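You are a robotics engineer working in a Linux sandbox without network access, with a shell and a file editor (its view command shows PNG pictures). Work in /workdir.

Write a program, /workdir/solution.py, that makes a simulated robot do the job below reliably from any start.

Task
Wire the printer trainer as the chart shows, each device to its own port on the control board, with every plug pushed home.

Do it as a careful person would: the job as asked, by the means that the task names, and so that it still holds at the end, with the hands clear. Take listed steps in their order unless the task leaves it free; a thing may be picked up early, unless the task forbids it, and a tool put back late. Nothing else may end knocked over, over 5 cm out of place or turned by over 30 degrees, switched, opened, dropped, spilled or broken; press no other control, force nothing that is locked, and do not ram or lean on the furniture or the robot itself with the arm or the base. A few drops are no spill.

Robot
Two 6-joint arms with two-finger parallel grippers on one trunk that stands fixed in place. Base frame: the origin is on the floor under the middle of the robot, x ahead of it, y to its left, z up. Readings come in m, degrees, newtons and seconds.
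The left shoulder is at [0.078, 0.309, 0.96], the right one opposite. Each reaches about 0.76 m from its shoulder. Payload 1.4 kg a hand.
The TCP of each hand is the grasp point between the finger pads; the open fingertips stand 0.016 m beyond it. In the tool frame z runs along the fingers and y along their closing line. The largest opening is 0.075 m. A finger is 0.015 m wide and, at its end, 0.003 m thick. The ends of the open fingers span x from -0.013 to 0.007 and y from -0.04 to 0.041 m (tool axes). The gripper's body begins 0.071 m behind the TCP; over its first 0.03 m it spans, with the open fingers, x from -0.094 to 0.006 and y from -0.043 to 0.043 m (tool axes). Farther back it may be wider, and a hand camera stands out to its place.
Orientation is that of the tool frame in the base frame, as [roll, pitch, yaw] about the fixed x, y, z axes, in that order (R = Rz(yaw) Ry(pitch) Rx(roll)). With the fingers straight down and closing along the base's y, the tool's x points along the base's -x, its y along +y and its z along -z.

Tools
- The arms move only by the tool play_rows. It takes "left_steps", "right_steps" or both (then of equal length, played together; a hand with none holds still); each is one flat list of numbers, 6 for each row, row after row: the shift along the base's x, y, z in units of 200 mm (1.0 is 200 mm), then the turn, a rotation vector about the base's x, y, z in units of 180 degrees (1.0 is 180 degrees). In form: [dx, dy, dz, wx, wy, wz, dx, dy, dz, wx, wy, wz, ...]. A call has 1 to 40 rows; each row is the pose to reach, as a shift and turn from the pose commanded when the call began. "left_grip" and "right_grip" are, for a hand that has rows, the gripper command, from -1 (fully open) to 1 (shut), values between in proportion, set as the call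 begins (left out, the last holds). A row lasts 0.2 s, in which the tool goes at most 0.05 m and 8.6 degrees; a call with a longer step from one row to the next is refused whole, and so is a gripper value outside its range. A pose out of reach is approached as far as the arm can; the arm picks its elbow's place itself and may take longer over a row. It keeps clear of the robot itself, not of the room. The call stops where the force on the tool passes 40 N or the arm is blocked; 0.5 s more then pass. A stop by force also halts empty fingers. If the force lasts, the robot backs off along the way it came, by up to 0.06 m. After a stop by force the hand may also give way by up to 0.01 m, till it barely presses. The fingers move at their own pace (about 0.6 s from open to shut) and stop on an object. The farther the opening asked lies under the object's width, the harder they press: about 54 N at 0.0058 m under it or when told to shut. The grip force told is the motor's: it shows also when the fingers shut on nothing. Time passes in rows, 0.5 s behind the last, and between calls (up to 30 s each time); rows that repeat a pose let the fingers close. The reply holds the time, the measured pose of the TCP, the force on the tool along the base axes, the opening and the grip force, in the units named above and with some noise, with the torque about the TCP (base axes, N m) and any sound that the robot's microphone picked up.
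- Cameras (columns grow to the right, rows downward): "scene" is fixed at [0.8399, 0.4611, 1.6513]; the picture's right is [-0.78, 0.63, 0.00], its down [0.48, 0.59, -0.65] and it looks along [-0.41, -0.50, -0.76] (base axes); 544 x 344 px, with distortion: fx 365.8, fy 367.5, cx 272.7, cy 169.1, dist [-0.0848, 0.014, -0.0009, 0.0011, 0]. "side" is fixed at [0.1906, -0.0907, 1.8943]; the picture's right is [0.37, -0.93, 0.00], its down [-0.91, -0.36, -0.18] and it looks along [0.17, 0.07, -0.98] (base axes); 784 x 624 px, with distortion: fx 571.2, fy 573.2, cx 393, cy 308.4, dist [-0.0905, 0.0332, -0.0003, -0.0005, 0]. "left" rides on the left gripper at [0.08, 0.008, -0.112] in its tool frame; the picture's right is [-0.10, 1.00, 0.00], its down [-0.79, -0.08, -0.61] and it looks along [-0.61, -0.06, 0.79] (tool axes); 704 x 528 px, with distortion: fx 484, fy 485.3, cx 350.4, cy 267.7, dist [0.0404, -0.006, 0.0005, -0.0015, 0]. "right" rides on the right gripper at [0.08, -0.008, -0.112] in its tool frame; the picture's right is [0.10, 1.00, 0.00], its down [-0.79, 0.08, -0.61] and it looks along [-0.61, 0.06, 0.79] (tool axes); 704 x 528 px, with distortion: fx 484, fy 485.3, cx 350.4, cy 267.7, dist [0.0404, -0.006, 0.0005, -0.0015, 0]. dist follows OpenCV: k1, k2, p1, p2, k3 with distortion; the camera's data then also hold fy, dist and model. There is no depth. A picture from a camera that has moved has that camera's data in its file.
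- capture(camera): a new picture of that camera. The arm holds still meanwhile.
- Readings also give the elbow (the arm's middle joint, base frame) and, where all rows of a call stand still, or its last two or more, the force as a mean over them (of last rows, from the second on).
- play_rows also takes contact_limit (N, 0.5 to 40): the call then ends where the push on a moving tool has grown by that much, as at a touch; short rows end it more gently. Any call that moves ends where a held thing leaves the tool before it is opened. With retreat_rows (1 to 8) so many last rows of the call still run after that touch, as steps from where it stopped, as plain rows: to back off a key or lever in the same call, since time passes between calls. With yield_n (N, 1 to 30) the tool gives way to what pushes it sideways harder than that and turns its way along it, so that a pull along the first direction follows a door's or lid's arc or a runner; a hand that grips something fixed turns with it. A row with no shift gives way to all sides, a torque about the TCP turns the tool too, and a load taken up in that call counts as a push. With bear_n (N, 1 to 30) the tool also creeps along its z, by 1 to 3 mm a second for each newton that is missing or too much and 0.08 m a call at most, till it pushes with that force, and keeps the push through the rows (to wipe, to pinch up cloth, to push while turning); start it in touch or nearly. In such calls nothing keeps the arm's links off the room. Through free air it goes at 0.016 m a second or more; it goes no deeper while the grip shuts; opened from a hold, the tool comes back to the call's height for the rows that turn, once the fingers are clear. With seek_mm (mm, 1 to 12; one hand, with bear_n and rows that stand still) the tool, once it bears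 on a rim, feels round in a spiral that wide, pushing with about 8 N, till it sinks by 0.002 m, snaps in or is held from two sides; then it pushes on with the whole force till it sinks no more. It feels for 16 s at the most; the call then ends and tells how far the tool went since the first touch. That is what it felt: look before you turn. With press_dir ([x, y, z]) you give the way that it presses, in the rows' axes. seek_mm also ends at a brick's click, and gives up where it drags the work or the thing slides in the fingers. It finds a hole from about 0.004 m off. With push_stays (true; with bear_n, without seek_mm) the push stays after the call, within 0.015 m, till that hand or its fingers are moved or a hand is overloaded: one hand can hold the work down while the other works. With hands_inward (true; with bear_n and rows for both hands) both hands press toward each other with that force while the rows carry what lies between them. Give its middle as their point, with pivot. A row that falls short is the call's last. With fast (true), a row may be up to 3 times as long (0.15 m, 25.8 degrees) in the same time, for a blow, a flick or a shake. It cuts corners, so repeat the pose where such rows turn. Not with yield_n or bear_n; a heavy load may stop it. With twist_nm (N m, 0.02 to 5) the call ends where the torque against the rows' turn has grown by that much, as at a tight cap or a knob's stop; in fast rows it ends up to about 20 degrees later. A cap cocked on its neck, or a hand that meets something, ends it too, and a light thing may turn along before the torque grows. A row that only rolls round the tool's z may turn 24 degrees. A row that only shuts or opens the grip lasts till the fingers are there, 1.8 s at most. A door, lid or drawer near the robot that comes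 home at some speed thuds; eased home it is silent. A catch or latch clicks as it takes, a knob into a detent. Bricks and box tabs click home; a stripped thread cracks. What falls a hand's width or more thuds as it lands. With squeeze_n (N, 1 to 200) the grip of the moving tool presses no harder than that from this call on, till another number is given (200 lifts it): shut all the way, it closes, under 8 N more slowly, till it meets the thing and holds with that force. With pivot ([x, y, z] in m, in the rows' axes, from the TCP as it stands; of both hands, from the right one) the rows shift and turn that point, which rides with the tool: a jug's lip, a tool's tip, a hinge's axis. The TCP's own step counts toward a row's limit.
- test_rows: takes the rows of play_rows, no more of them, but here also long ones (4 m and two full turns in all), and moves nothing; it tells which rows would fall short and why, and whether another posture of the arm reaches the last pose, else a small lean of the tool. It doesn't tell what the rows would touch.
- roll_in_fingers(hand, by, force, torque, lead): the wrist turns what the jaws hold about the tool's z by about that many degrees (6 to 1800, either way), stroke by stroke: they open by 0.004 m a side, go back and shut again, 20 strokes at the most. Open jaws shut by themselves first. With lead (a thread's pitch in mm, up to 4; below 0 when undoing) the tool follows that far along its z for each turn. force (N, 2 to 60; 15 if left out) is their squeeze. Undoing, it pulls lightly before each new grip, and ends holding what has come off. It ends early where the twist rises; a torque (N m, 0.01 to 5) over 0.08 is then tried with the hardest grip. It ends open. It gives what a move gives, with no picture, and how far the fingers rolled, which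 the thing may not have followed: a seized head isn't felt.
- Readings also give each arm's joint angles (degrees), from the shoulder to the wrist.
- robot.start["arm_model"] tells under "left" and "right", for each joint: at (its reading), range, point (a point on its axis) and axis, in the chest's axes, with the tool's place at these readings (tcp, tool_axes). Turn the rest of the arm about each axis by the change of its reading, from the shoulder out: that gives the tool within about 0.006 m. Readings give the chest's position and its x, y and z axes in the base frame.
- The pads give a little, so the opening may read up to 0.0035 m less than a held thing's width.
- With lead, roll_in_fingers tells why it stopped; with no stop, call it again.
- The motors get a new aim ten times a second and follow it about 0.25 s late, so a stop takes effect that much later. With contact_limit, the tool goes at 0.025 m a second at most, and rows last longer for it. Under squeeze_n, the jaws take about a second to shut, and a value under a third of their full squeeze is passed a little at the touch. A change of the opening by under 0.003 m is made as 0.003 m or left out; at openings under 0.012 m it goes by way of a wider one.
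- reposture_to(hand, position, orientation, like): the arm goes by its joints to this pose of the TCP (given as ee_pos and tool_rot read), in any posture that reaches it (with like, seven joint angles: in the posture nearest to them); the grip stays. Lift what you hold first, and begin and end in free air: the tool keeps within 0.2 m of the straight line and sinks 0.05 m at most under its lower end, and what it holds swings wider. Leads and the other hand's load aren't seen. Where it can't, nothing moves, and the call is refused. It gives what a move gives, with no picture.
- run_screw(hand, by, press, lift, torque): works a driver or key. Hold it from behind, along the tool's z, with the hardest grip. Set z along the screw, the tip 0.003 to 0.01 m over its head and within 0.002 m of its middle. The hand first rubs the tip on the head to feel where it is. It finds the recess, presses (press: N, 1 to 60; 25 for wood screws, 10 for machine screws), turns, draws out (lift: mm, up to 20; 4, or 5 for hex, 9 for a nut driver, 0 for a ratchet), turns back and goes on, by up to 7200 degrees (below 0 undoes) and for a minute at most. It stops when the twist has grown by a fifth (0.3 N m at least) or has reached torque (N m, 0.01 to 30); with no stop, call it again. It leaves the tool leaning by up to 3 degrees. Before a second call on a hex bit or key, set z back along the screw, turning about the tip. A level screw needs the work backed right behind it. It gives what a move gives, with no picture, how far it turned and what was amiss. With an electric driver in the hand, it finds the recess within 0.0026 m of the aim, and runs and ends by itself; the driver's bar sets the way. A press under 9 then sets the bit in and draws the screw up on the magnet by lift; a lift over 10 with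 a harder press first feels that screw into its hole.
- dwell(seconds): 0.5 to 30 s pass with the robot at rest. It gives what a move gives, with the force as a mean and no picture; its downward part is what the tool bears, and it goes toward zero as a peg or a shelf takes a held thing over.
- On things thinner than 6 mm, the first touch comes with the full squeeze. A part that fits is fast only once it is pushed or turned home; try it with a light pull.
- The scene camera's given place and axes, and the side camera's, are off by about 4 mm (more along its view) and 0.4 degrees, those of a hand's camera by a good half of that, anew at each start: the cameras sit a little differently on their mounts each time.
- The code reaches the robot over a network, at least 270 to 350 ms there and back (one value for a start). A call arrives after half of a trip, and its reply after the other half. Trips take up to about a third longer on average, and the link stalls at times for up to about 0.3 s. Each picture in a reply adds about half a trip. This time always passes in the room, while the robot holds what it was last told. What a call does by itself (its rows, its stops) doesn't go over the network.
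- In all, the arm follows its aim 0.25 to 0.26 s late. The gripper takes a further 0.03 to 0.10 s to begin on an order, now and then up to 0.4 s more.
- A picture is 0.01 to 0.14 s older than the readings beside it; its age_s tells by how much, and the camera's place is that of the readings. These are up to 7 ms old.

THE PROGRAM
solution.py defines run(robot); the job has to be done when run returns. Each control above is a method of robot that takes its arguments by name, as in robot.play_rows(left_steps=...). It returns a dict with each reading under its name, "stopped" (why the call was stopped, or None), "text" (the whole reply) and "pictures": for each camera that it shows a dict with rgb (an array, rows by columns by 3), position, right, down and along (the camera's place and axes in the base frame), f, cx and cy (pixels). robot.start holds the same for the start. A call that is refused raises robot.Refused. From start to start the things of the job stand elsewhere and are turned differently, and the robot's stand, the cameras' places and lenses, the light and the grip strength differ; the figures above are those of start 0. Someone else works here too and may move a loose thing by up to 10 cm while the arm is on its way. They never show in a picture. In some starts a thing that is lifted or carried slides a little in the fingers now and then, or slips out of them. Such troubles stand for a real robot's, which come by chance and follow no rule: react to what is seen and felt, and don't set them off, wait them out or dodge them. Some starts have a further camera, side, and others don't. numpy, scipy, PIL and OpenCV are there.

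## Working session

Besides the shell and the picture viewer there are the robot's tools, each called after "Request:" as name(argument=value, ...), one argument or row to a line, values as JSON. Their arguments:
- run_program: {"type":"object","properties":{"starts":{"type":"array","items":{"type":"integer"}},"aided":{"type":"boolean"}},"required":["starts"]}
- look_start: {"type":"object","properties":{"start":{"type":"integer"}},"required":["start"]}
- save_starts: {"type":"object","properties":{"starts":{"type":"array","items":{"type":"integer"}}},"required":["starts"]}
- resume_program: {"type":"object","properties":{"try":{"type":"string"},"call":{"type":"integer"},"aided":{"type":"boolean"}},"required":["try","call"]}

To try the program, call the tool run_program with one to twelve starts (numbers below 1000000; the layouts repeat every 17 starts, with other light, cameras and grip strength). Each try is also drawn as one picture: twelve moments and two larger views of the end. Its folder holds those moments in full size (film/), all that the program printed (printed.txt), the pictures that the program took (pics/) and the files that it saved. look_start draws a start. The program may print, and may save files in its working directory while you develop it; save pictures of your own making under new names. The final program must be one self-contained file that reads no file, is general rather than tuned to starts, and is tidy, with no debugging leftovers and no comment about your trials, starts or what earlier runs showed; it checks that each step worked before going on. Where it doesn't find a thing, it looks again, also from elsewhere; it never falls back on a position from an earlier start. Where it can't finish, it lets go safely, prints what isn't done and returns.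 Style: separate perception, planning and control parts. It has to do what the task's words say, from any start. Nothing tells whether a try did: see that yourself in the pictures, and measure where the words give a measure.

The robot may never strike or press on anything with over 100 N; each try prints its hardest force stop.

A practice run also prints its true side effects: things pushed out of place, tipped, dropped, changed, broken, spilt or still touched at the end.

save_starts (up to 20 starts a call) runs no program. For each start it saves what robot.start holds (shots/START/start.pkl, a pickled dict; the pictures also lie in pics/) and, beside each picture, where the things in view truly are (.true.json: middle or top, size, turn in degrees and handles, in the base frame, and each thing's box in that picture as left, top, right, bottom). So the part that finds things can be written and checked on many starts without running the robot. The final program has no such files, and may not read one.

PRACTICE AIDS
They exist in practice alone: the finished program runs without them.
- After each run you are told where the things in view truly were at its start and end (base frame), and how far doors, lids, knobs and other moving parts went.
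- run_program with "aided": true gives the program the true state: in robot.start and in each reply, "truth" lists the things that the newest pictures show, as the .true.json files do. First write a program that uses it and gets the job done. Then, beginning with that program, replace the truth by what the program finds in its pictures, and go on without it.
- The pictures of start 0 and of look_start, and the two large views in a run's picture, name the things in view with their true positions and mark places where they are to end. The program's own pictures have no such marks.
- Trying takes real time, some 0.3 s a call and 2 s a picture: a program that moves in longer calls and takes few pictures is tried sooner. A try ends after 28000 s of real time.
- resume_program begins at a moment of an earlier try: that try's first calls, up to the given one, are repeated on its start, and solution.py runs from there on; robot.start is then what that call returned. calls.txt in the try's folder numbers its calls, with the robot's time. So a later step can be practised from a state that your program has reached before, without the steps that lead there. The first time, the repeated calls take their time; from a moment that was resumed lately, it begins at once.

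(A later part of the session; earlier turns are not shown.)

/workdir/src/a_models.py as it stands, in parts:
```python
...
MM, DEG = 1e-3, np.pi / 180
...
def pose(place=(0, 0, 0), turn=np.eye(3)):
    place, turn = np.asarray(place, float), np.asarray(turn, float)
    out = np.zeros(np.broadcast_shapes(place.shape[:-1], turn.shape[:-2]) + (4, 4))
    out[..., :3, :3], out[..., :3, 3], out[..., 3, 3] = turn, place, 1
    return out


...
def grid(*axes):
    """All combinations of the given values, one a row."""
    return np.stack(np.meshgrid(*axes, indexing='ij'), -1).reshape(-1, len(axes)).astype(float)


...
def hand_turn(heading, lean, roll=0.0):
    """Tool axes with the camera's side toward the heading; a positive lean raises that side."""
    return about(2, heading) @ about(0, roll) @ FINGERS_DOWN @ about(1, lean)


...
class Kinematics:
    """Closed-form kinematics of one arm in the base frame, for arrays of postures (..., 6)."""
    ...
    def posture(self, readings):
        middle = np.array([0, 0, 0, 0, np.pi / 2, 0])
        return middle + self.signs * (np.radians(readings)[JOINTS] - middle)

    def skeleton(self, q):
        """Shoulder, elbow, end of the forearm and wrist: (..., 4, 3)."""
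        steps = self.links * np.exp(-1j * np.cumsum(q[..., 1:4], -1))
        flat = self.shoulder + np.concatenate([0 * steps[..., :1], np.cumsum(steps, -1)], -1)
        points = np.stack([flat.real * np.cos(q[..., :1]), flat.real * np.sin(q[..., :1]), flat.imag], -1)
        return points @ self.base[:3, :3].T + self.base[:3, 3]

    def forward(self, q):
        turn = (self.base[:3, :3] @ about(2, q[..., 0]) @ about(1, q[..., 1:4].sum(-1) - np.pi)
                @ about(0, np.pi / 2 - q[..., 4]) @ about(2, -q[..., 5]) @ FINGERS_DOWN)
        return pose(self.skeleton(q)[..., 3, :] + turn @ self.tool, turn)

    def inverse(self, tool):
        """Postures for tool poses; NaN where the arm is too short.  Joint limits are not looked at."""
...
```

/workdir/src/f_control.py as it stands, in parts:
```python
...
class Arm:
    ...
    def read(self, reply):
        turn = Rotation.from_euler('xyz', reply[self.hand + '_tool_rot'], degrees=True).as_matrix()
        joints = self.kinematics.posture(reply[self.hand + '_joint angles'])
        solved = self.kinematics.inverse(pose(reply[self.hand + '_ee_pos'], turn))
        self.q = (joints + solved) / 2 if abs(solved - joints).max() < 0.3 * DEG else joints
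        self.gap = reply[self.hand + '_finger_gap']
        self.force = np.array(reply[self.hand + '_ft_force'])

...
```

View /workdir/start0/pics/000_side.png

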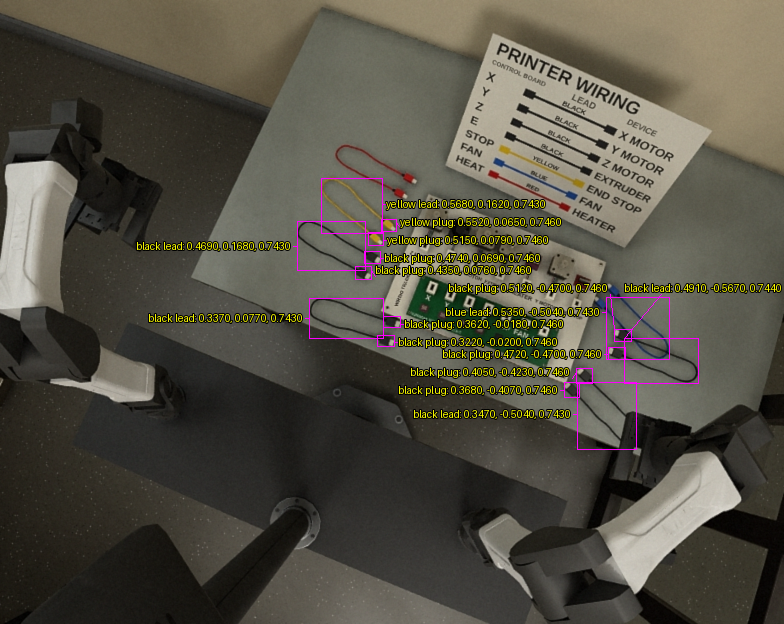

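View /workdir/start0/pics/000_scene.png

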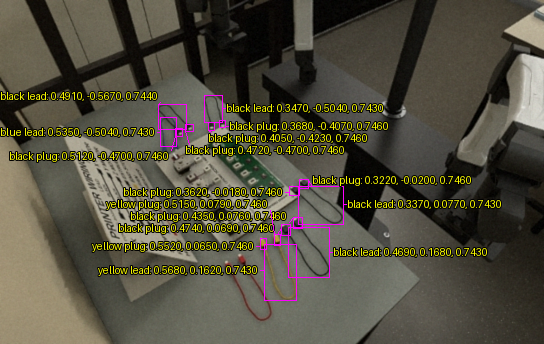

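```bash
cd /workdir && cat dev/rig.py dev/util.py dev/e5.py dev/e6.py dev/e7.py dev/e9.py; cat dev/mont.py dev/crop.py; ls runs/014_start4 runs/014_start4/pics; cat runs/014_start4/out.txt
```

```text
LAG=np.radians([0.3,1.45,0.9,0.75,0.95,0.87]); BIAS=np.radians([0,0.15,0,0.05,-0.08,0])
GRIP=np.array([-0.002,0,0.009])
def cam_mount(hand):
    sg=1 if hand=='right' else -1
    a=np.array([-0.6095,0.061*sg,0.7905]); ri=np.array([0.0995*sg,0.995,0]); U,_,Vt=np.linalg.svd(np.c_[ri,np.cross(a,ri),a]); return mk([0.08,-0.008*sg,-0.112],U@Vt)
inv=np.linalg.inv
def diff(A,B): return np.r_[A[:3,3]-B[:3,3],rotv(A[:3,:3]@B[:3,:3].T)]
class Rig:
    """arm with error model; state x: off6 flex6 play6 mount6 trainer4"""
    def __init__(s,robot,hand,start,B):
        s.robot=robot; s.hand=hand; s.k=Kin(start,hand); s.TC=cam_mount(hand); s.B0=B
        s.x=np.r_[np.zeros(6),np.radians([0,0.05,-0.1,0.55,0.4,0]),np.radians([0.2,0.07,0.02,0.1,0.1,0.1]),np.zeros(10)]
        s.P=np.diag(np.r_[np.radians([1.5,1.5,1.5,2.5,3,3]),np.radians([0.01,0.1,0.15,0.4,0.4,0.1]),np.radians([0.1]*6),[0.002]*3,np.radians([0.25]*3),0.006,0.006,0.004,0.007]**2)
        s.read(robot.start); s.cmd=s.q.copy(); s.log=[]
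    def read(s,r):
        s.r=r; q=joints(r,s.hand); q2=s.k.ik(pose_of(r,s.hand),q,clip=False); s.q=q if q2 is None or np.abs(q2-q).max()>0.005 else (q+q2)/2
    def grav(s,q):
        T,J,P=s.k.fk(q,True); A=J[3:].T
        coms=[(P[1]+P[2])/2,(P[2]+P[3])/2,(P[3]+P[4])/2,(T@[-0.044,0,-0.11,1])[:3]]; ms=[1.47,0.98,0.47,1.0]; first=[1,2,3,5]
        return np.array([sum(m*np.cross(c-P[j],[0,0,-9.81])@A[j] for c,m,f in zip(coms,ms,first) if j<=f) for j in range(6)])
    def err(s,q,d,x=None,g=None):
        x=s.x if x is None else x; g=s.grav(q) if g is None else g
        return x[:6]+x[6:12]*g-x[12:18]*d
    def side(s): return np.clip((s.cmd-s.q)/(0.6*LAG),-1,1)
    def B(s,x=None):
        x=s.x if x is None else x; return nudge(s.B0,np.r_[x[24:27],0,0,x[27]])
    def tool(s,q=None,d=None,x=None,g=None):
        q=s.q if q is None else q; d=s.side() if d is None else d
        return inv(s.B(x))@s.k.fk(q+s.err(q,d,x,g))
    def mount(s,x=None):
        x=s.x if x is None else x; return s.TC@nudge(np.eye(4),x[18:24])
    def solve(s,T,q0=None):
        for q0 in (s.q if q0 is None else q0,np.radians([0,50,70,60,90,80]),np.radians([0,50,70,60,90,-80])):
            q=s.k.ik(s.B()@T,q0,60)
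            if q is not None:
                q=q-s.err(q,0)
                if np.all(q>s.k.lim[:,0]+0.03) and np.all(q<s.k.lim[:,1]-0.03): return q
    def look(s,first=False,mask=None):
        r=s.robot.capture(camera=s.hand); cam=Cam(r['pictures'][s.hand]); s.truth=r.get('truth'); s.cam=cam
        q=s.k.ik(cam.T@inv(s.TC),s.q,clip=False); s.q=q; d=s.side(); g=s.grav(q)
        h=lambda x:s.tool(q,d,x,g)@s.mount(x)
        T0=h(s.x); P,N,kind=MODEL; m=open_mask(s.hand) if mask is None else mask
        T=coarse(cam,T0,P,N,kind,m)[1] if first else T0
        T,idx,e,n,r0=refine(cam,T,P,N,kind,m,rads=(8,6,4,3))
        T,idx,e,n,r0=refine(cam,T,P,N,kind,m,rads=(2,2),g=cv2.GaussianBlur(cam.rgb[...,0].astype(np.float32),(0,0),0.6)/100)
        good=np.abs(r0)<0.7; inn=np.zeros(6)
        if good.sum()>60:
            J=np.stack([((cam.proj(P[idx],nudge(T,np.eye(6)[j]*1e-5))-cam.proj(P[idx],T))*n).sum(1)/1e-5 for j in range(6)],1)[good]
            R=inv(J.T@J/1.0**2+np.eye(6)*1e2)
            for it in range(3 if first else 1):
                if it==0: x0=s.x.copy()
                Tx=h(s.x); H=np.stack([diff(h(s.x+np.eye(28)[j]*1e-6),Tx)/1e-6 for j in range(28)],1)
                S=H@s.P@H.T+R+H[:,:6]@H[:,:6].T*np.radians(0.06)**2; K=s.P@H.T@inv(S); s.x=x0+K@(diff(T,Tx)+H@(s.x-x0))
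            s.P=s.P-K@S@K.T; inn=diff(T@mk([0,0,0.14],np.eye(3)),T0@mk([0,0,0.14],np.eye(3))); s.seen=T
        else: s.seen=h(s.x)
        print('look good',good.sum(),'innov mm',np.round(inn[:3]*1e3,1),'deg',np.round(np.degrees(inn[3:]),2))
        s.log.append(dict(pic=r['pictures'][s.hand],T=s.seen,mount=s.mount(),B=s.B(),truth=s.truth,gap=s.r[s.hand+'_finger_gap']))
        return cam
    def play(s,cmds,grip=None,hold=2,**kw):
        A=s.k.fk(s.cmd); out=[]; prev=s.cmd
        for c in cmds:
            e=diff(s.k.fk(c),s.k.fk(prev)); n=int(max(np.linalg.norm(e[:3])/0.042,np.linalg.norm(e[3:])/0.13,np.abs(c-prev).max()/0.15))+1
            out+=[prev+(c-prev)*(i+1)/n for i in range(n)]; prev=c
        out+=[prev]*hold
        for i in range(0,len(out),40):
            A=s.k.fk(s.cmd); a={s.hand+'_steps':[float(v) for c in out[i:i+40] for v in diff(s.k.fk(c),A)/([0.2]*3+[np.pi]*3)]}
            if grip is not None: a[s.hand+'_grip']=grip
            r=s.robot.play_rows(**a,**kw); s.cmd=out[i:i+40][-1].copy(); s.read(r)
        extra={k:v for k,v in r.items() if k not in ('text','pictures','truth','stopped','time_s') and not k.startswith(('left_','right_','chest')) and 'allow a turn' not in k}
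        if r['stopped'] or extra: print('   >>',r['stopped'],extra)
        return r
    def follow(s,qs,**kw):
        cmds=[]; at=s.q.copy(); d=np.zeros(6)
        for q in qs:
            mv=np.abs(q-at)>np.radians(0.12); d=np.where(mv,np.sign(q-at),d); at=np.where(mv,q,at); cmds.append(np.clip(at+d*LAG-BIAS,s.k.lim[:,0]+0.005,s.k.lim[:,1]-0.005))
        return s.play(cmds,**kw)
    def go(s,T,**kw):
        q=s.solve(T); assert q is not None,'unreachable'
        n=int(np.abs(q-s.q).max()/0.1)+2; r=s.follow([s.q+(q-s.q)*(i+1)/n for i in range(n)],**kw); s.report('go',T); return r
    def line(s,T,step=0.008,**kw):
        A=s.tool(); e=diff(T,A); n=int(max(np.linalg.norm(e[:3])/step,np.linalg.norm(e[3:])/(step*8)))+1; qs=[]; q=s.q
        for i in range(n):
            q=s.solve(nudge(A,e*(i+1)/n),q); assert q is not None,'unreachable'; qs.append(q)
        r=s.follow(qs,**kw); s.report('line',T); return r
    def report(s,tag,T):
        e=diff(s.tool(),T); print(tag,'t',s.r['time_s'],'err',np.round(e[:3]*1e3,1),np.round(np.degrees(e[3:]),1),'F',s.r[s.hand+'_ft_force'],'gap',s.r[s.hand+'_finger_gap'],s.r[s.hand+'_gripper_force'],'lag',np.round(np.degrees(s.cmd-s.q),1))
    def settle(s,T,tol=0.001,n=5):
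        for i in range(n):
            e=diff(T,s.tool())
            if np.linalg.norm(e[:3])<tol: return
            dq=np.linalg.solve(s.k.fk(s.q,True)[1],e); lag=s.cmd-s.q; sg=np.sign(dq); mv=np.abs(dq)>np.radians([0.05,0.07,0.1,0.12,0.15,0.4])
            push=np.maximum(lag*sg,0.85*LAG-BIAS*sg)
            s.play([np.where(mv,s.q+dq+sg*push,s.q+np.clip(lag,-0.5*LAG,0.5*LAG))],hold=1); s.report(' settle',T)
    def jaws(s,gap,hold=3,**kw):
        r=s.play([],grip=float(np.clip(1-2*gap/0.075,-1,1)),hold=hold,**kw); print('jaws',r[s.hand+'_finger_gap'],r[s.hand+'_gripper_force']); return r
MODEL=model(PAR)
def at(p,R,pt=GRIP): return mk(np.array(p)-R@pt,R)
def shift(T,d): return mk(T[:3,3]+d,T[:3,:3])
def plugs(rig,near,n=1):
    L=sorted([t for t in rig.truth if 'plug' in t['name']],key=lambda t:np.linalg.norm(np.array(t['centre'])-near))
    return [(t['centre'],t['yaw'],t['tilt']) for t in L[:n]]
import sys,copy
class Count:
    def __init__(s,robot,n=0): s._r=robot; s.n=n; s.start=robot.start; s.Refused=robot.Refused
    def __getattr__(s,k):
        f=getattr(s._r,k)
        def g(**kw):
            r=f(**kw); s.n+=1; return r
        return g
def mark(a,name):
    r,l=a.robot,a.log; a.robot=None; a.log=[]; pickle.dump((r.n,a.__dict__),open(name+'.pkl','wb')) if False else pickle.dump((r.n,{k:v for k,v in a.__dict__.items() if k not in('k','cam')}),open(name+'.pkl','wb')); a.robot,a.log=r,l; print('MARK',name,r.n)
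def unmark(robot,path,start=0):
    n,d=pickle.load(open(path,'rb')); st=pickle.load(open('/workdir/shots/%d/start.pkl'%start,'rb'))
    a=Rig.__new__(Rig); a.__dict__.update(d); a.k=Kin(st,a.hand); a.robot=Count(robot,n); return a
def truth_plug(a,near):
    c,yaw,tilt=plugs(a,np.array(near))[0]; return np.array(c),yaw,tilt
def tplug(a,show=True):
    T=a.tool(); c,yaw,tilt=truth_plug(a,(a.B0@T)[:3,3]); c=c-a.B0[:3,3]
    if show: print('   plug',np.round(c*1e3,1),yaw,tilt,'in tool',np.round((inv(T)@np.r_[c,1])[:3]*1e3,1),'tcp',np.round(T[:3,3]*1e3,1))
    return c,yaw,tilt
KP=np.array([80,80,80,10,10,10.])
def Jp(a,q,pt):
    T,J,_=a.k.fk(q,True); return J[:3]+np.cross(J[3:].T,T[:3,:3]@pt).T
import sys
def run(robot):
    sys.stdout=open('out.txt','w',buffering=1)
    B=mk([0.51,-0.19,0.74],np.eye(3)); a=Rig(robot,'right',robot.start,B)
    try:
        a.go(shift(a.tool(),[0.05,0.1,-0.04]))
        for t,d,yaw,tilt in [((-0.05,0,0.025),0.3,0,0),((-0.03,-0.08,0.025),0.26,80,-10),((-0.03,-0.1,0.025),0.26,-80,-10),((-0.03,-0.13,0.025),0.25,-90,20)]:
            a.go(view(t,d,yaw,tilt),hold=3); a.look(True)
        R=orient(-90,15); p=np.array([0.472,-0.474,0.7475])-B[:3,3]; T=at(p,R)
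        a.go(shift(T,[0,0,0.05])); a.look(); a.jaws(0.032)
        a.line(shift(T,[0,0,0.018])); a.settle(shift(T,[0,0,0.018])); a.look()
        a.line(shift(T,[0,0,0.002]),step=0.004); a.settle(shift(T,[0,0,0.002]),0.0015); a.look()
        a.jaws(0,hold=8,squeeze_n=6); a.look()
        a.line(shift(T,[0,0,0.05])); a.look(); print(plugs(a,p+B[:3,3],3)); robot.capture(camera='side')
        R=orient(-90,-35); W=np.array([-0.07,-0.2,0])
        a.line(at(W+[0,-0.03,0.04],R),step=0.02); a.look()
        a.line(at(W+[0,-0.025,0.022],R)); a.settle(at(W+[0,-0.025,0.022],R)); a.look(); print(plugs(a,W+B[:3,3]))
        for dy,z in ((-0.014,0.023),(-0.008,0.025),(-0.003,0.026),(0.001,0.026)):
            a.line(at(W+[0,dy,z],R),step=0.002); a.look(); print(plugs(a,W+B[:3,3]))
        a.line(at(W+[0,-0.008,0.03],R)); a.jaws(0,squeeze_n=200); a.line(at(W+[0,-0.01,0.06],R)); a.look(); print(plugs(a,W+B[:3,3],3)); robot.capture(camera='side')
    finally:
        pickle.dump(a.log,open('log.pkl','wb')); a.robot=None; a.log=[]; pickle.dump(dict(x=a.x,P=a.P,cmd=a.cmd),open('state.pkl','wb'))
def run(robot):
    sys.stdout=open('out.txt','w',buffering=1); robot=Count(robot)
    B=mk([0.51,-0.19,0.74],np.eye(3)); a=Rig(robot,'right',robot.start,B)
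    def tp():
        T=a.B()@a.tool(); c,yaw,tilt=truth_plug(a,T[:3,3]); print('   plug',c,yaw,tilt,'in tool',np.round((inv(T)@np.r_[c,1])[:3]*1e3,1))
    try:
        a.go(shift(a.tool(),[0.05,0.1,-0.04]))
        for t,d,yaw,tilt in [((-0.05,0,0.025),0.3,0,0),((-0.03,-0.08,0.025),0.26,80,-10),((-0.03,-0.1,0.025),0.26,-80,-10),((-0.03,-0.13,0.025),0.25,-90,20)]:
            a.go(view(t,d,yaw,tilt),hold=3); a.look(True)
        R=orient(-90,15); p=np.array([0.472,-0.476,0.7495])-B[:3,3]; T=at(p,R)
        a.go(shift(T,[0,0,0.04]),grip=1-2*0.032/0.075)
        a.line(shift(T,[0,0,0.015]))
        a.line(shift(T,[0,0,0.001]),step=0.004); a.settle(shift(T,[0,0,0.001]),0.0015); a.look(); tp(); mark(a,'around')
        a.jaws(0,hold=8,squeeze_n=20); a.look(); tp()
        a.line(shift(T,[0,0,0.05]))
        R=orient(-90,-35); W=np.array([-0.07,-0.2,0])
        a.line(at(W+[0,-0.03,0.04],R),step=0.02)
        a.line(at(W+[0,-0.025,0.023],R)); a.settle(at(W+[0,-0.025,0.023],R),0.002); a.look(); tp(); mark(a,'wall')
        a.jaws(0,hold=4,squeeze_n=2); a.look(); tp()
        for dy,z in ((-0.014,0.024),(-0.006,0.026),(0.002,0.027),(0.008,0.027)):
            a.line(at(W+[0,dy,z],R),step=0.002); a.look(); tp()
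        a.line(at(W+[0,-0.008,0.03],R)); a.jaws(0,squeeze_n=200); a.line(at(W+[0,-0.01,0.06],R)); a.look(); tp(); mark(a,'turned')
    finally:
        pickle.dump(a.log,open('log.pkl','wb'))
def run(robot):
    sys.stdout=open('out.txt','w',buffering=1); a=unmark(robot,'/workdir/runs/009_start0/wall.pkl')
    try:
        R=orient(-90,-35); W=np.array([-0.07,-0.2,0])
        a.jaws(0,hold=4,squeeze_n=1); a.look(); tplug(a)
        for dy,z in ((0.008,0.027),(0.014,0.027),(0.018,0.027),(0.022,0.027)):
            a.line(at(W+[0,dy,z],R),step=0.003); a.look(); tplug(a)
        a.line(at(W+[0,-0.008,0.03],R)); a.jaws(0,squeeze_n=200); a.line(at(W+[0,-0.01,0.06],R)); a.look(); c,yaw,tilt=tplug(a); mark(a,'turned')
        T=a.tool(); Pw=mk(c,rx(tilt if c[1]>(T@np.r_[GRIP,1])[1] else -tilt)); 
        Pw=Pw@mk([0,0,-0.0175],np.eye(3)); H=inv(T)@Pw
        S=np.array([PAR['xdev'],-110,PAR['zdev']])/1e3
        a.go(mk(S+[0,0,0.04],np.eye(3))@inv(H)); a.look(); tplug(a)
        T=mk(S+[0,0,0.004],np.eye(3))@inv(H); a.line(T,step=0.005); a.settle(T); a.look(); tplug(a); mark(a,'over')
        r=a.play([],hold=3,bear_n=15,seek_mm=4,press_dir=[0,0,-1]); print(r['text']); a.look(); tplug(a)
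    finally:
        pickle.dump(a.log,open('log.pkl','wb'))
def run(robot):
    sys.stdout=open('out.txt','w',buffering=1); a=unmark(robot,'/workdir/runs/011_start0/pushed.pkl')
    a.report=lambda *x:None
    a.play([a.q],hold=2); qh=a.q.copy()
    H=mk([-0.0068,-0.0003,0.016],ry(21))@mk([0,0,0.0175],np.eye(3)); pt=H[:3,3]
    for F in (6,-6,0): a.play([qh+Jp(a,qh,pt).T@np.array([0,0,F])/KP],hold=2)
    N0=a.tool()@H; print('seated',np.round(N0[:3,3]*1e3,1))
    def rel():
        e=diff(a.tool()@H,N0); return np.round(e[:3]*1e3,1),np.round(np.degrees(e[3:]),1)
    def pull():
        q=a.q.copy()
        for F in (8,14,20,26,32):
            r=a.play([q+Jp(a,q,pt).T@np.array([0,0,F])/KP],hold=2)
            if rel()[0][2]>7: print('  out at',F); return True
        return False
    if not pull(): print('stuck'); return
    for ex,ey,rx_,ry_,rz_ in [(0,0,0,0,0),(1,0,0,0,0),(2,0,0,0,0),(3,0,0,0,0),(0,1,0,0,0),(0,2,0,0,0),(0,-2,0,0,0),(0,3,0,0,0),(0,0,4,0,0),(0,0,-4,0,0),(0,0,8,0,0),(0,0,-8,0,0),(0,0,0,4,0),(0,0,0,0,4),(0,0,0,0,8),(0,0,13,0,0)]:
        N=nudge(N0,np.r_[ex/1e3,ey/1e3,0,np.radians([rx_,ry_,rz_])]); print('TRIAL',ex,ey,rx_,ry_,rz_)
        a.line(shift(N,[0,0,0.025])@inv(H)); T=shift(N,[0,0,0.0125])@inv(H); a.line(T,step=0.004); a.settle(T,0.0007,4); print('  hover',*rel())
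        q=a.solve(shift(a.tool(),[0,0,-0.006])); a.follow([(q+a.q)/2,q]); print('  touch',*rel()); 
        base=a.cmd.copy()
        for F in (3,7):
            a.play([base+Jp(a,q,pt).T@np.array([0,0,-F])/KP],hold=1); print('  F',F,*rel())
        if rel()[0][2]<7:
            q=a.q.copy()
            for F in (16,22,28):
                r=a.play([q+Jp(a,q,pt).T@np.array([0,0,-F])/KP],hold=2); print('  F',F,*rel())
                if r.get('heard'): break
            a.play([a.q],hold=1)
            if not pull(): print('stuck'); return
    a.look(); tplug(a)
import sys,glob,os
from PIL import Image, ImageDraw
# usage: mont.py out cols scale files...
out=sys.argv[1]; cols=int(sys.argv[2]); sc=float(sys.argv[3]); fs=sys.argv[4:]
ims=[Image.open(f).convert('RGB') for f in fs]; ims=[i.resize((int(i.width*sc),int(i.height*sc)),Image.LANCZOS) for i in ims]
w=max(i.width for i in ims); h=max(i.height for i in ims)
M=Image.new('RGB',(w*cols,h*((len(ims)+cols-1)//cols)))
for k,(i,f) in enumerate(zip(ims,fs)):
    ImageDraw.Draw(i).text((3,3),os.path.basename(f),fill=(255,255,0)); M.paste(i,((k%cols)*w,(k//cols)*h))
M.save(out)
import sys,cv2,numpy as np
out,cols,sc,x0,y0,x1,y1,gam=sys.argv[1],int(sys.argv[2]),float(sys.argv[3]),*map(int,sys.argv[4:8]),float(sys.argv[8])
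ims=[]
for f in sys.argv[9:]:
    im=cv2.imread(f)[y0:y1,x0:x1]; im=(255*(im/255.)**gam).astype(np.uint8); im=cv2.resize(im,None,fx=sc,fy=sc,interpolation=cv2.INTER_CUBIC); cv2.putText(im,f.split('/')[-1][:-4],(2,12),0,0.4,(0,255,255),1); ims.append(im)
while len(ims)%cols: ims.append(ims[0]*0)
cv2.imwrite(out,np.vstack([np.hstack(ims[i:i+cols]) for i in range(0,len(ims),cols)]))
runs/014_start4:
calls.txt
film
film.png
log.pkl
out.txt
pics
printed.txt
solution.py

runs/014_start4/pics:
000_left.json
000_left.png
000_right.json
000_right.png
000_scene.json
000_scene.png
000_side.json
000_side.png
003_right.json
003_right.png
006_right.json
006_right.png
009_right.json
009_right.png
011_right.json
011_right.png
014_right.json
014_right.png
016_right.json
016_right.png
019_right.json
019_right.png
021_right.json
021_right.png
023_right.json
023_right.png
030_left.json
030_left.png
033_left.json
033_left.png
036_left.json
036_left.png
038_left.json
038_left.png
041_left.json
041_left.png
043_left.json
043_left.png
046_left.json
046_left.png
048_left.json
048_left.png
050_left.json
050_left.png
trainer [ 0.46 -0.25  0.74] -4.0
right 2.7 view [0. 0. 0. 0.] True share 0.94 step [-4.08 -0.23 -0.83] [ 1.57 -2.45 -6.04] dq [-0.03 -0.01 -0.19 -0.3   0.2   0.87]
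right 6.3 view [0. 0. 0. 0.] True share 0.99 step [-3.04 -3.08  0.59] [-0.09 -0.02 -0.  ] dq [-0.11  0.06  0.1  -0.22 -0.    1.27]
right 12.7 view [0. 0. 0. 0.] True share 0.98 step [-0.6  -0.53  0.37] [ 0.05 -0.01 -0.01] dq [-0.   -0.25  0.33 -0.2  -0.05 -1.46]
right 15.4 view [0. 0. 0. 0.] True share 0.99 step [ 0.83 -1.13  0.14] [-0.08 -0.08 -0.05] dq [ 0.13 -0.26  0.46 -0.14  1.4   0.81]
right 17.9 view [0. 0. 0. 0.] True share 0.99 step [-0.45  0.13  0.5 ] [ 0.04 -0.04 -0.12] dq [-0.2  -0.23  0.29 -0.13 -0.93 -1.53]
right 21.0 view [30. 10.  0.  0.] True share 1.00 step [-0.3   0.29  0.  ] [0.03 0.05 0.04] dq [ 0.05 -0.34  0.71 -0.23  0.13  0.03]
right 24.7 view [ 20. -20. -20.   0.] True share 1.00 step [-0.67  0.52 -0.01] [0.08 0.01 0.03] dq [-0.   -0.34  0.7  -0.3  -0.14  1.5 ]
right 27.5 view [  0. -20.   0.   0.] True share 0.95 step [ 0.7  -0.53  0.41] [-0.   -0.13 -0.07] dq [-0.08 -0.18  0.23 -0.65 -0.89  0.04]
right 29.6 view [ 0.    0.    0.   -0.04] True share 0.98 step [1.26 0.79 0.77] [ 0.07 -0.25  0.03] dq [-0.    0.02  0.02  0.47  0.57  0.1 ]
state [-1.61 -1.03  0.18 -1.75 -1.54  1.66] [0.36 1.17 1.93] [ 0.47 -0.25  0.74] 2.8039589047222373
left 37.9 view [-20. -20.   0.   0.] True share 0.94 step [12.74 15.23 -4.38] [ 3.54  0.54 -4.15] dq [ 0.01  0.26 -0.81  0.2  -0.35  0.28]
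left 44.1 view [-10.    20.     0.    -0.04] True share 0.94 step [ 2.12 -7.66  2.76] [1.31 1.06 0.02] dq [ 0.02 -0.22  0.54 -0.42  0.36 -0.68]
left 49.9 view [  0. -10.   0.   0.] True share 0.99 step [ 1.06 -1.56  0.06] [ 0.19 -0.01  0.06] dq [-0.02  0.03 -0.05  0.03 -0.22  1.47]
left 53.9 view [-40.   0.  20.   0.] True share 1.00 step [ 1.17  2.31 -0.84] [ 0.3  -0.12  0.11] dq [-0.04  0.26 -0.47  0.31 -0.48  0.12]
left 56.8 view [0. 0. 0. 0.] True share 1.00 step [-0.16 -1.52  0.65] [-0.3  -0.06 -0.11] dq [-0.03  0.06 -0.03  0.01  0.26 -0.21]
left 59.4 view [-20.   0.  20.   0.] True share 1.00 step [-1.1  -0.01 -0.86] [ 0.06  0.21 -0.04] dq [-0.02  0.48 -1.29  1.15 -0.84  0.27]
left 66.1 view [ 20. -20. -20.   0.] True share 0.93 step [ 0.42 -2.44  1.32] [-0.26 -0.15 -0.16] dq [ 0.03 -0.27  0.66 -0.56  0.26 -0.34]
left 68.8 view [  0. -10.   0.   0.] True share 0.97 step [ 0.76 -1.42  0.99] [-0.3  -0.17  0.01] dq [-0.02 -0.    0.02  0.36 -0.38  0.04]
left 70.7 view [0. 0. 0. 0.] True share 1.00 step [ 0.72 -0.49 -0.57] [-0.03 -0.07  0.08] dq [ 0.01 -0.11  0.13 -0.72  0.38 -0.29]
state [-0.5   0.18 -0.31  3.06 -1.18  0.49] [ 0.93 -2.43  0.41] [ 0.45 -0.24  0.74] 3.530904860948448
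```

```bash
cd /workdir && python3 dev/mont.py /tmp/m.png 3 0.9 runs/014_start4/pics/0{03,06,09,11,14,16,19,21,23}_right.png; python3 dev/mont.py /tmp/m2.png 3 0.9 runs/014_start4/pics/0{30,33,36,38,41,43,46,48,50}_left.png
```

```text
(no output)
```

View /tmp/m.png

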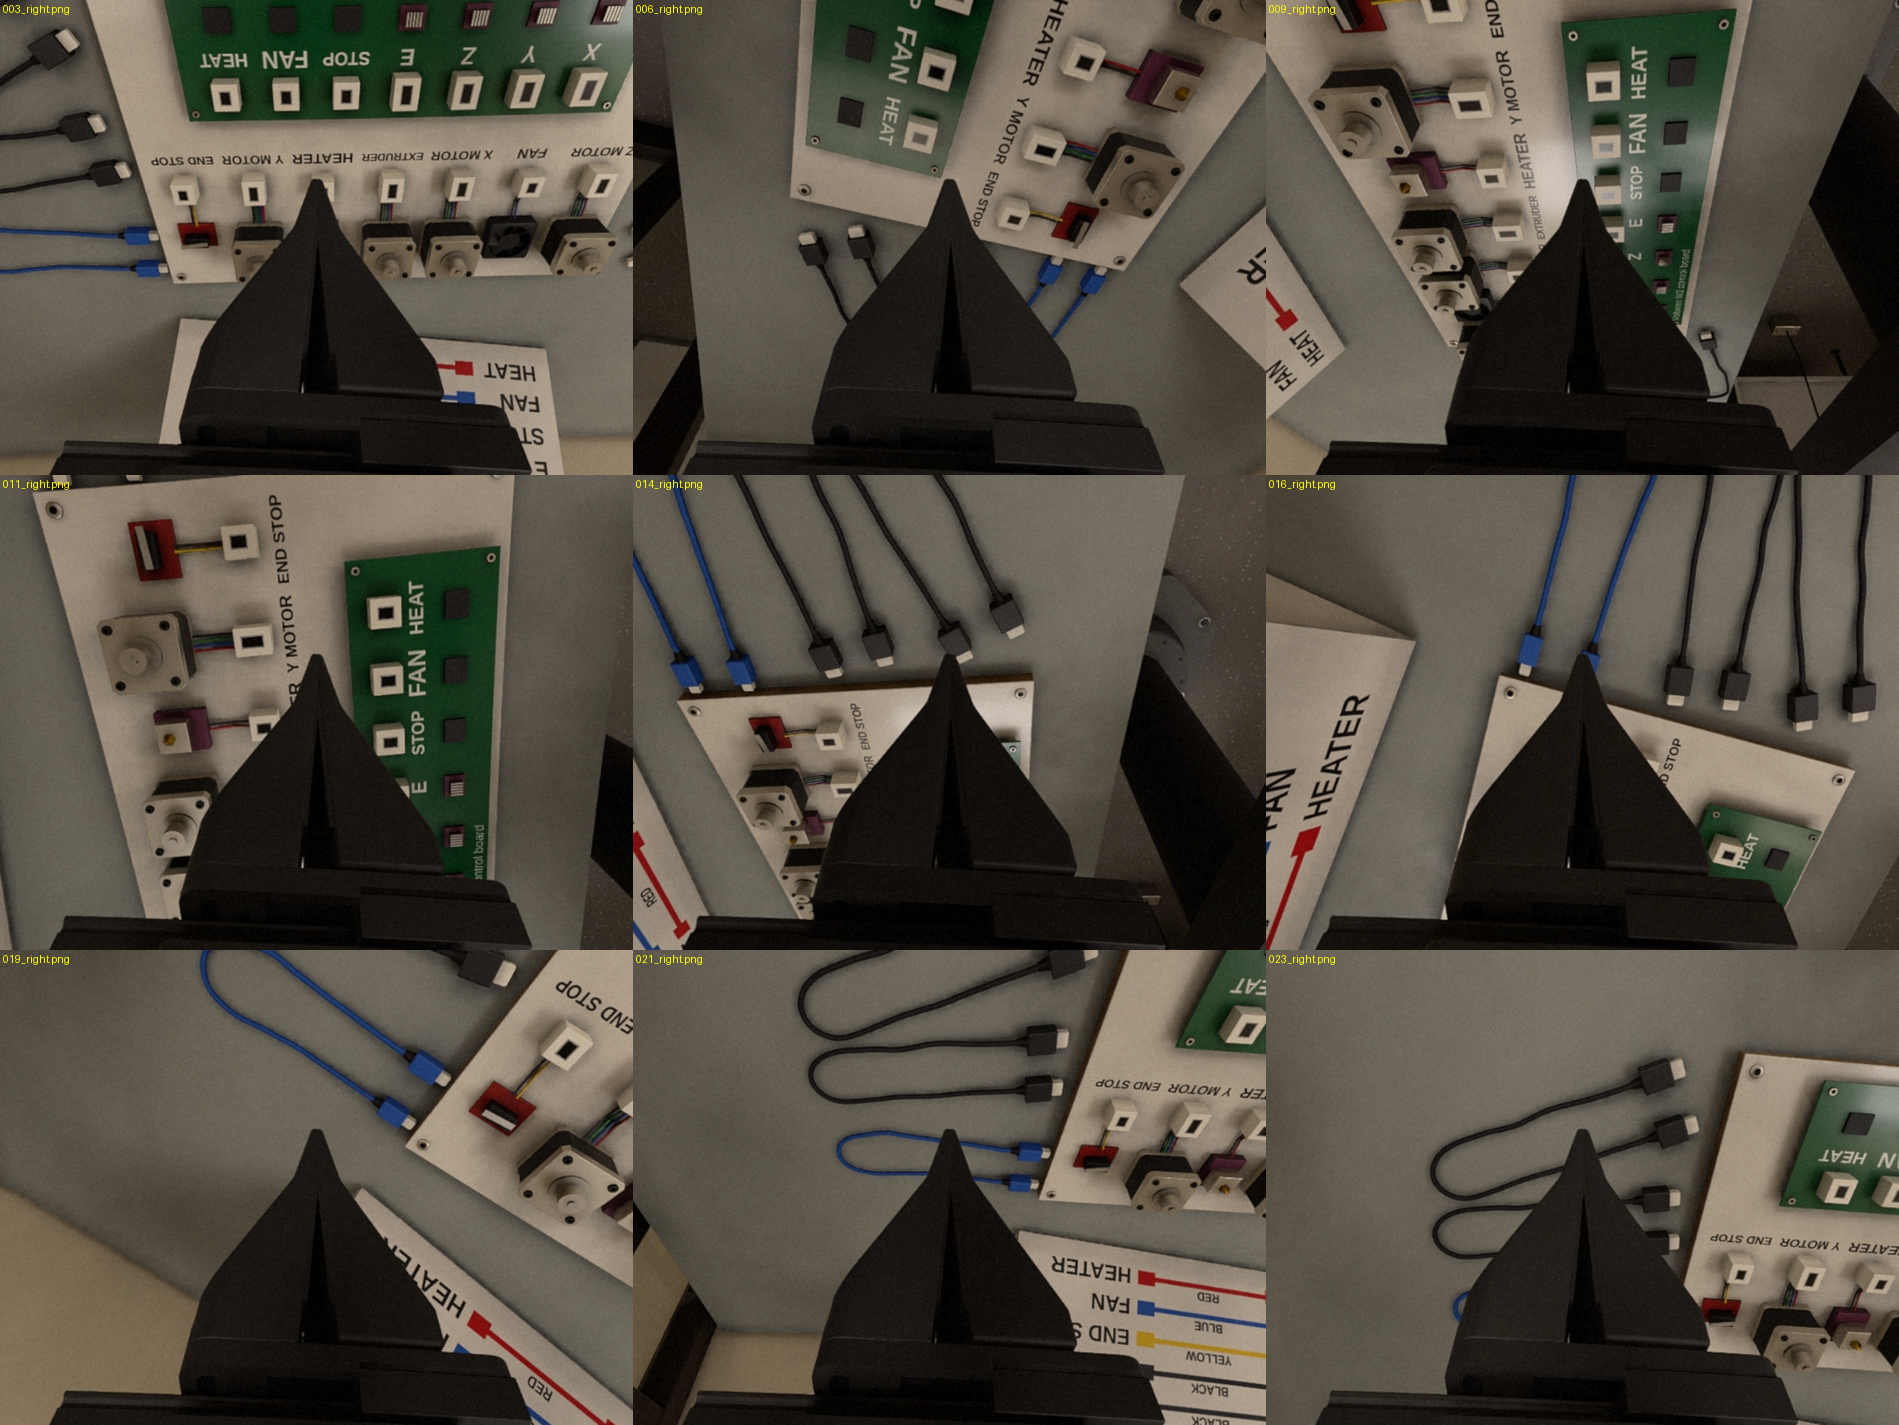

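View /tmp/m2.png

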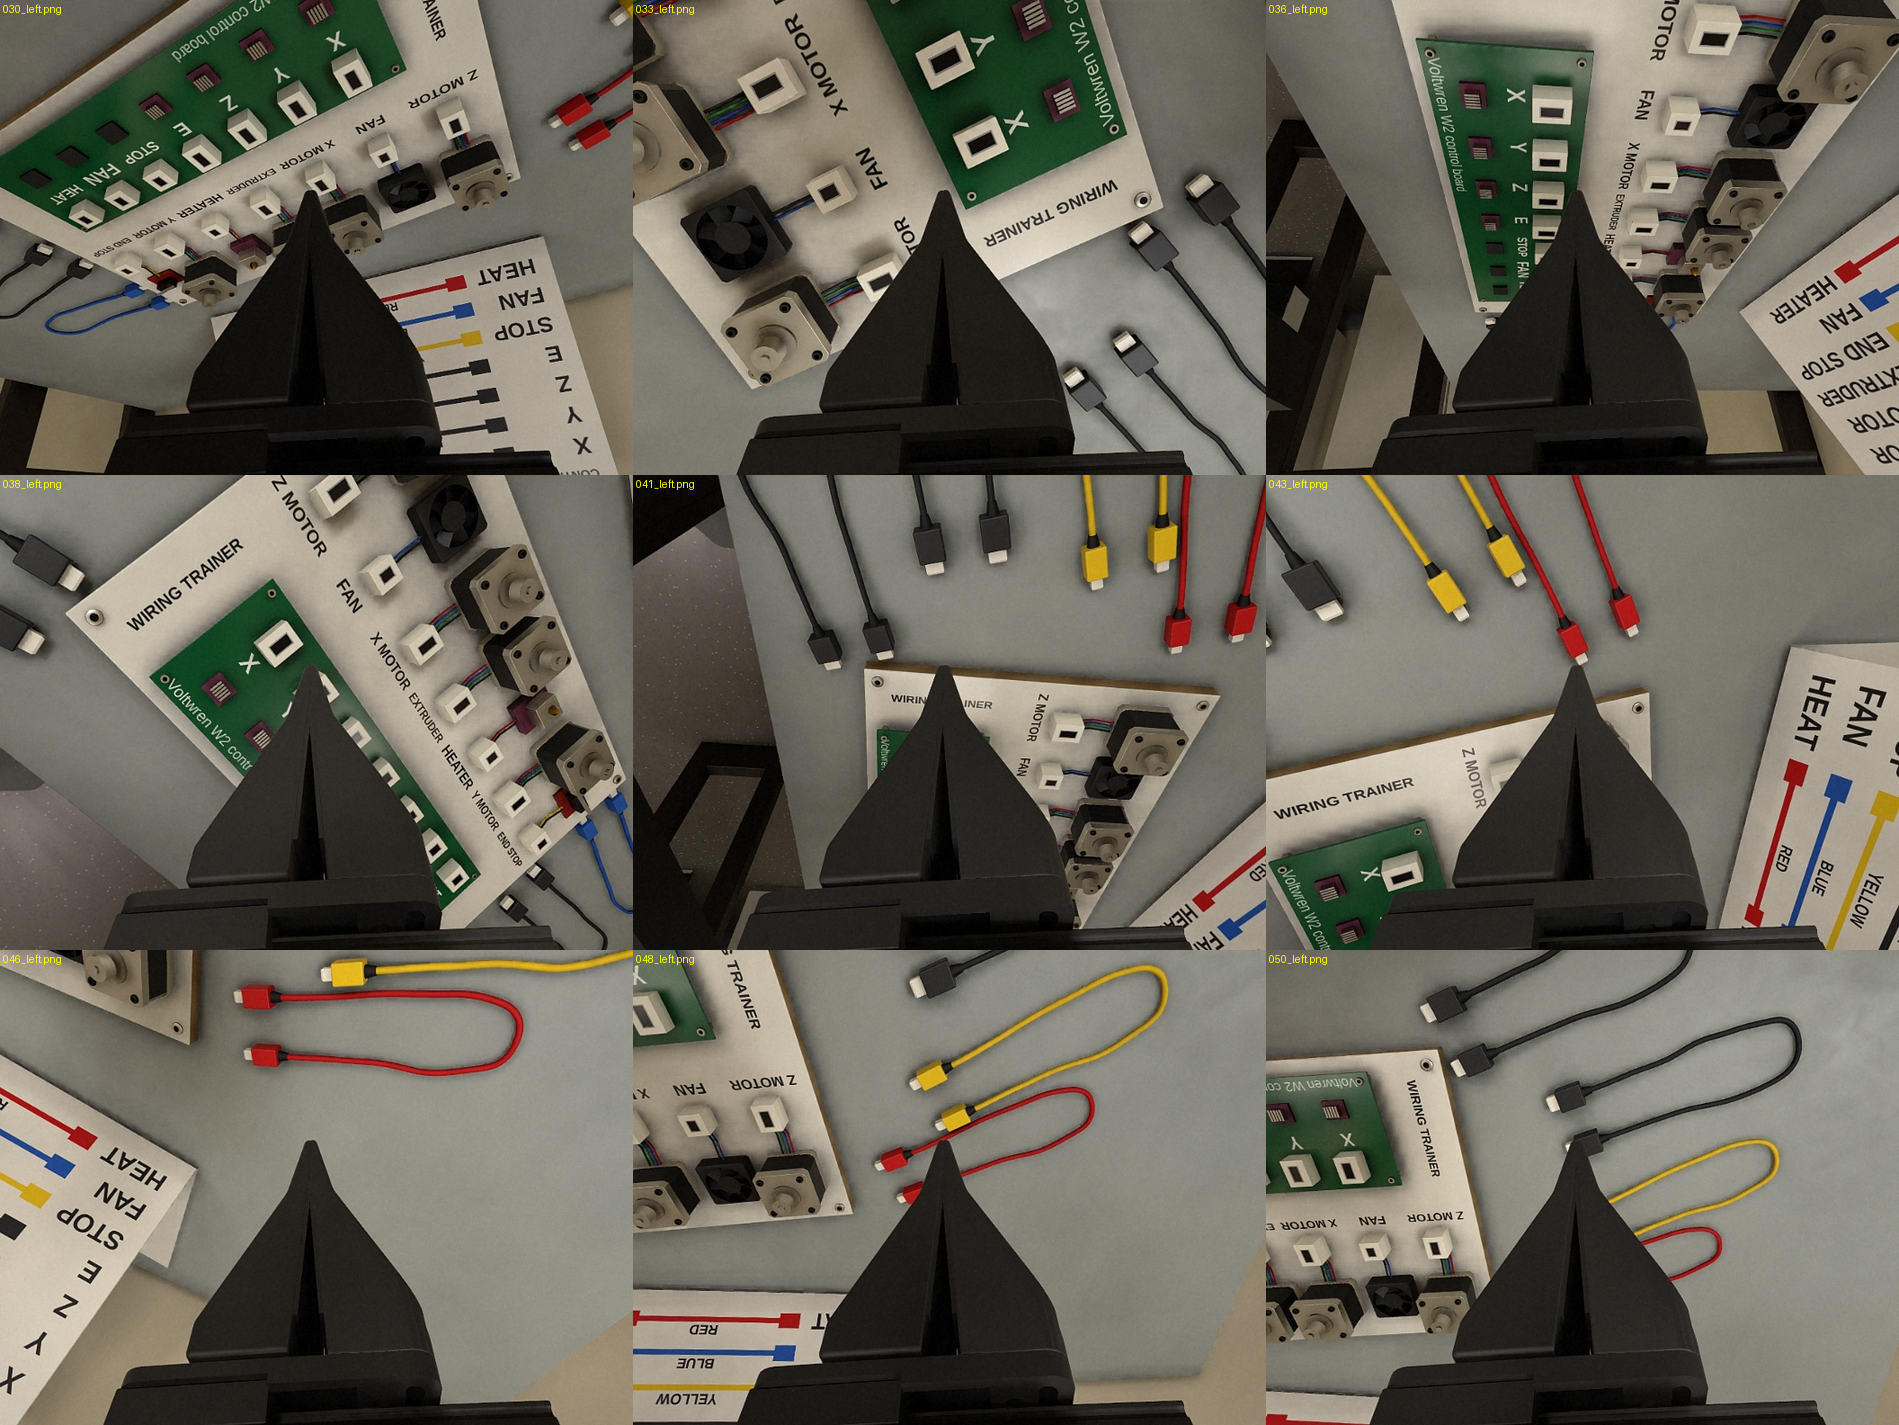

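```bash
cd /workdir && cat dev/base.py | head -40; grep -n "def orient" -A4 dev/*.py; cat > /tmp/r1.py <<'E'
exec(open('/workdir/src/a_models.py').read())
import pickle
np.set_printoptions(precision=2,suppress=True,linewidth=200)
st=pickle.load(open('/workdir/shots/0/start.pkl','rb')); K=Kinematics(st,'right'); print(K.limits/DEG)
q=K.posture(st['right_joint angles']); print(q/DEG); print(K.forward(q)); print(hand_turn(0,0.3)); print(K.skeleton(q), K.tool)
def ok(T):
    q=K.inverse(T); return ((q>K.limits[0]+4*DEG)&(q<K.limits[1]-4*DEG)).all(-1)&(q[...,2]>25*DEG)
ys=np.arange(-0.7,0.41,0.01)
for x in (0.3,0.4,0.5,0.55,0.6,0.65,0.7):
  for head in (-90,0,90,180):
    s=''
    for lean in (-35,-20,0,15,30):
        m=ok(pose(grid([x],ys,[0.77]),hand_turn(head*DEG,lean*DEG))); s+=' %3d:'%lean+('[%5.2f,%5.2f]'%(ys[m].min(),ys[m].max()) if m.any() else '      -      ')
    print(x,'%4d'%head,s)
E
python3 /tmp/r1.py; python3 - <<'E'
import json
d=json.load(open('/workdir/shots/0/pics/000_side.true.json')) if 0 else None
import glob; f=glob.glob('/workdir/shots/0/**/*side*true*',recursive=True)[0]; d=json.load(open(f)); print([t for t in (d if isinstance(d,list) else d['things']) if 'plug' in t['name']][0])
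E
```

```text
import numpy as np, time, pickle
from scipy.spatial.transform import Rotation as Rot

def pose_of(r, hand):
    T=np.eye(4); T[:3,3]=r[hand+'_ee_pos']; T[:3,:3]=Rot.from_euler('xyz',r[hand+'_tool_rot'],degrees=True).as_matrix(); return T
def mk(p,R):
    T=np.eye(4); T[:3,3]=p; T[:3,:3]=R; return T
def rz(a): return Rot.from_euler('z',a,degrees=True).as_matrix()
def ry(a): return Rot.from_euler('y',a,degrees=True).as_matrix()
def rx(a): return Rot.from_euler('x',a,degrees=True).as_matrix()
DOWN=np.diag([-1.,1,-1])
def orient(yaw,tilt):
    # tilt>0: body side (-x) down, camera goes over the tcp
    return rz(yaw)@DOWN@ry(tilt)
class Bot:
    def __init__(s,robot):
        s.robot=robot; s.r=robot.start; s.cmd={h:pose_of(s.r,h) for h in ('left','right')}; s.log=[]
    def keep(s,r,tag=''):
        s.r=r; s.log.append((tag,{k:v for k,v in r.items()}))
        return r
    def rows(s,hand,T,step=0.04,ang=7.5,hold=1):
        A=s.cmd[hand]; d=T[:3,3]-A[:3,3]; w=Rot.from_matrix(T[:3,:3]@A[:3,:3].T).as_rotvec()
        n=max(1,int(np.ceil(max(np.linalg.norm(d)/step,np.degrees(np.linalg.norm(w))/ang))))
        rows=[np.r_[d*k/n/0.2,w*k/n/np.pi] for k in range(1,n+1)]
        rows+= [rows[-1]]*hold
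        return [float(x) for x in np.concatenate(rows)]
    def move(s,hand,T,grip=None,step=0.04,ang=7.5,hold=1,tag='',**kw):
        a={hand+'_steps':s.rows(hand,T,step,ang,hold)}
        if grip is not None: a[hand+'_grip']=grip
        t=time.time()
        r=s.keep(s.robot.play_rows(**a,**kw),tag)
        s.cmd[hand]=T.copy()
        M=pose_of(r,hand)
        print(tag,hand,'t',r['time_s'],'err mm',np.round((M[:3,3]-T[:3,3])*1e3,1),'deg',np.round(np.degrees(Rot.from_matrix(M[:3,:3]@T[:3,:3].T).as_rotvec()),2),'F',r[hand+'_ft_force'],'gap',r[hand+'_finger_gap'],'q',r[hand+'_joint angles'],'stop',r['stopped'],'pics',list(r.get('pictures',{})),'real %.1f'%(time.time()-t))
        return r
    def cap(s,cam,tag=''):
        return s.keep(s.robot.capture(camera=cam),tag)
    def save(s,name='log.pkl'):
        pickle.dump(s.log,open(name,'wb'))
dev/base.py:12:def orient(yaw,tilt):
dev/base.py-13-    # tilt>0: body side (-x) down, camera goes over the tcp
dev/base.py-14-    return rz(yaw)@DOWN@ry(tilt)
dev/base.py-15-class Bot:
dev/base.py-16-    def __init__(s,robot):
[[-148.  -88.    2.  -88.    2. -118.]
 [ 173.  118.  175.   88.  178.  118.]]
[-41.    4.4 101.1  74.7  90.2 -40.1]
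[[-1.    0.02 -0.    0.24]
 [ 0.02  1.   -0.   -0.49]
 [ 0.   -0.   -1.    0.98]
 [ 0.    0.    0.    1.  ]]
[[-0.96  0.   -0.3 ]
 [ 0.    1.    0.  ]
 [ 0.3   0.   -0.96]]
[[ 0.08 -0.31  0.96]
 [ 0.09 -0.33  1.22]
 [ 0.28 -0.49  1.22]
 [ 0.28 -0.49  1.14]] [0.04 0.   0.17]
0.3  -90  -35:[-0.70,-0.28] -20:[-0.70,-0.22]   0:[-0.70,-0.15]  15:[-0.66,-0.12]  30:[-0.59,-0.09]
0.3    0  -35:[-0.70, 0.21] -20:[-0.70, 0.19]   0:[-0.70, 0.14]  15:[-0.70, 0.10]  30:[-0.63, 0.03]
0.3   90  -35:[-0.32, 0.27] -20:[-0.38, 0.21]   0:[-0.45, 0.12]  15:[-0.48, 0.06]  30:[-0.51,-0.01]
0.3  180  -35:      -       -20:      -         0:[ 0.15, 0.19]  15:[-0.70, 0.21]  30:[-0.70, 0.22]
0.4  -90  -35:[-0.70,-0.24] -20:[-0.70,-0.18]   0:[-0.66,-0.11]  15:[-0.60,-0.07]  30:[-0.53,-0.05]
0.4    0  -35:[-0.70, 0.18] -20:[-0.70, 0.13]   0:[-0.66, 0.06]  15:[-0.58,-0.02]  30:[-0.35,-0.25]
0.4   90  -35:[-0.36, 0.21] -20:[-0.42, 0.14]   0:[-0.49, 0.06]  15:[-0.53, 0.00]  30:[-0.55,-0.07]
0.4  180  -35:      -       -20:      -         0:      -        15:      -        30:      -      
0.5  -90  -35:[-0.70,-0.20] -20:[-0.63,-0.14]   0:[-0.55,-0.07]  15:[-0.49,-0.03]  30:[-0.43,-0.01]
0.5    0  -35:[-0.70, 0.11] -20:[-0.65, 0.05]   0:[-0.51,-0.09]  15:      -        30:      -      
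0.5   90  -35:[-0.40, 0.10] -20:[-0.46, 0.03]   0:[-0.54,-0.05]  15:[-0.57,-0.11]  30:[-0.59,-0.17]
0.5  180  -35:      -       -20:      -         0:      -        15:      -        30:      -      
0.55  -90  -35:[-0.62,-0.21] -20:[-0.54,-0.14]   0:[-0.46,-0.06]  15:[-0.40,-0.01]  30:[-0.35, 0.01]
0.55    0  -35:[-0.66, 0.06] -20:[-0.58,-0.02]   0:      -        15:      -        30:      -      
0.55   90  -35:[-0.39, 0.02] -20:[-0.46,-0.06]   0:[-0.54,-0.14]  15:[-0.59,-0.20]  30:[-0.61,-0.25]
0.55  180  -35:      -       -20:      -         0:      -        15:      -        30:      -      
0.6  -90  -35:      -       -20:      -         0:      -        15:      -        30:      -      
0.6    0  -35:[-0.60, 0.00] -20:[-0.48,-0.12]   0:      -        15:      -        30:      -      
0.6   90  -35:      -       -20:      -         0:      -        15:      -        30:      -      
0.6  180  -35:      -       -20:      -         0:      -        15:      -        30:      -      
0.65  -90  -35:      -       -20:      -         0:      -        15:      -        30:      -      
0.65    0  -35:[-0.51,-0.09] -20:      -         0:      -        15:      -        30:      -      
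0.65   90  -35:      -       -20:      -         0:      -        15:      -        30:      -      
0.65  180  -35:      -       -20:      -         0:      -        15:      -        30:      -      
0.7  -90  -35:      -       -20:      -         0:      -        15:      -        30:      -      
0.7    0  -35:      -       -20:      -         0:      -        15:      -        30:      -      
0.7   90  -35:      -       -20:      -         0:      -        15:      -        30:      -      
0.7  180  -35:      -       -20:      -         0:      -        15:      -        30:      -      
{'name': 'black plug', 'centre': [0.322, -0.02, 0.746], 'size': [0.017, 0.012, 0.035], 'yaw': -177.0, 'tilt': 90, 'foot_top_z': [0.74, 0.752], 'box': [377, 335, 394, 346]}
```

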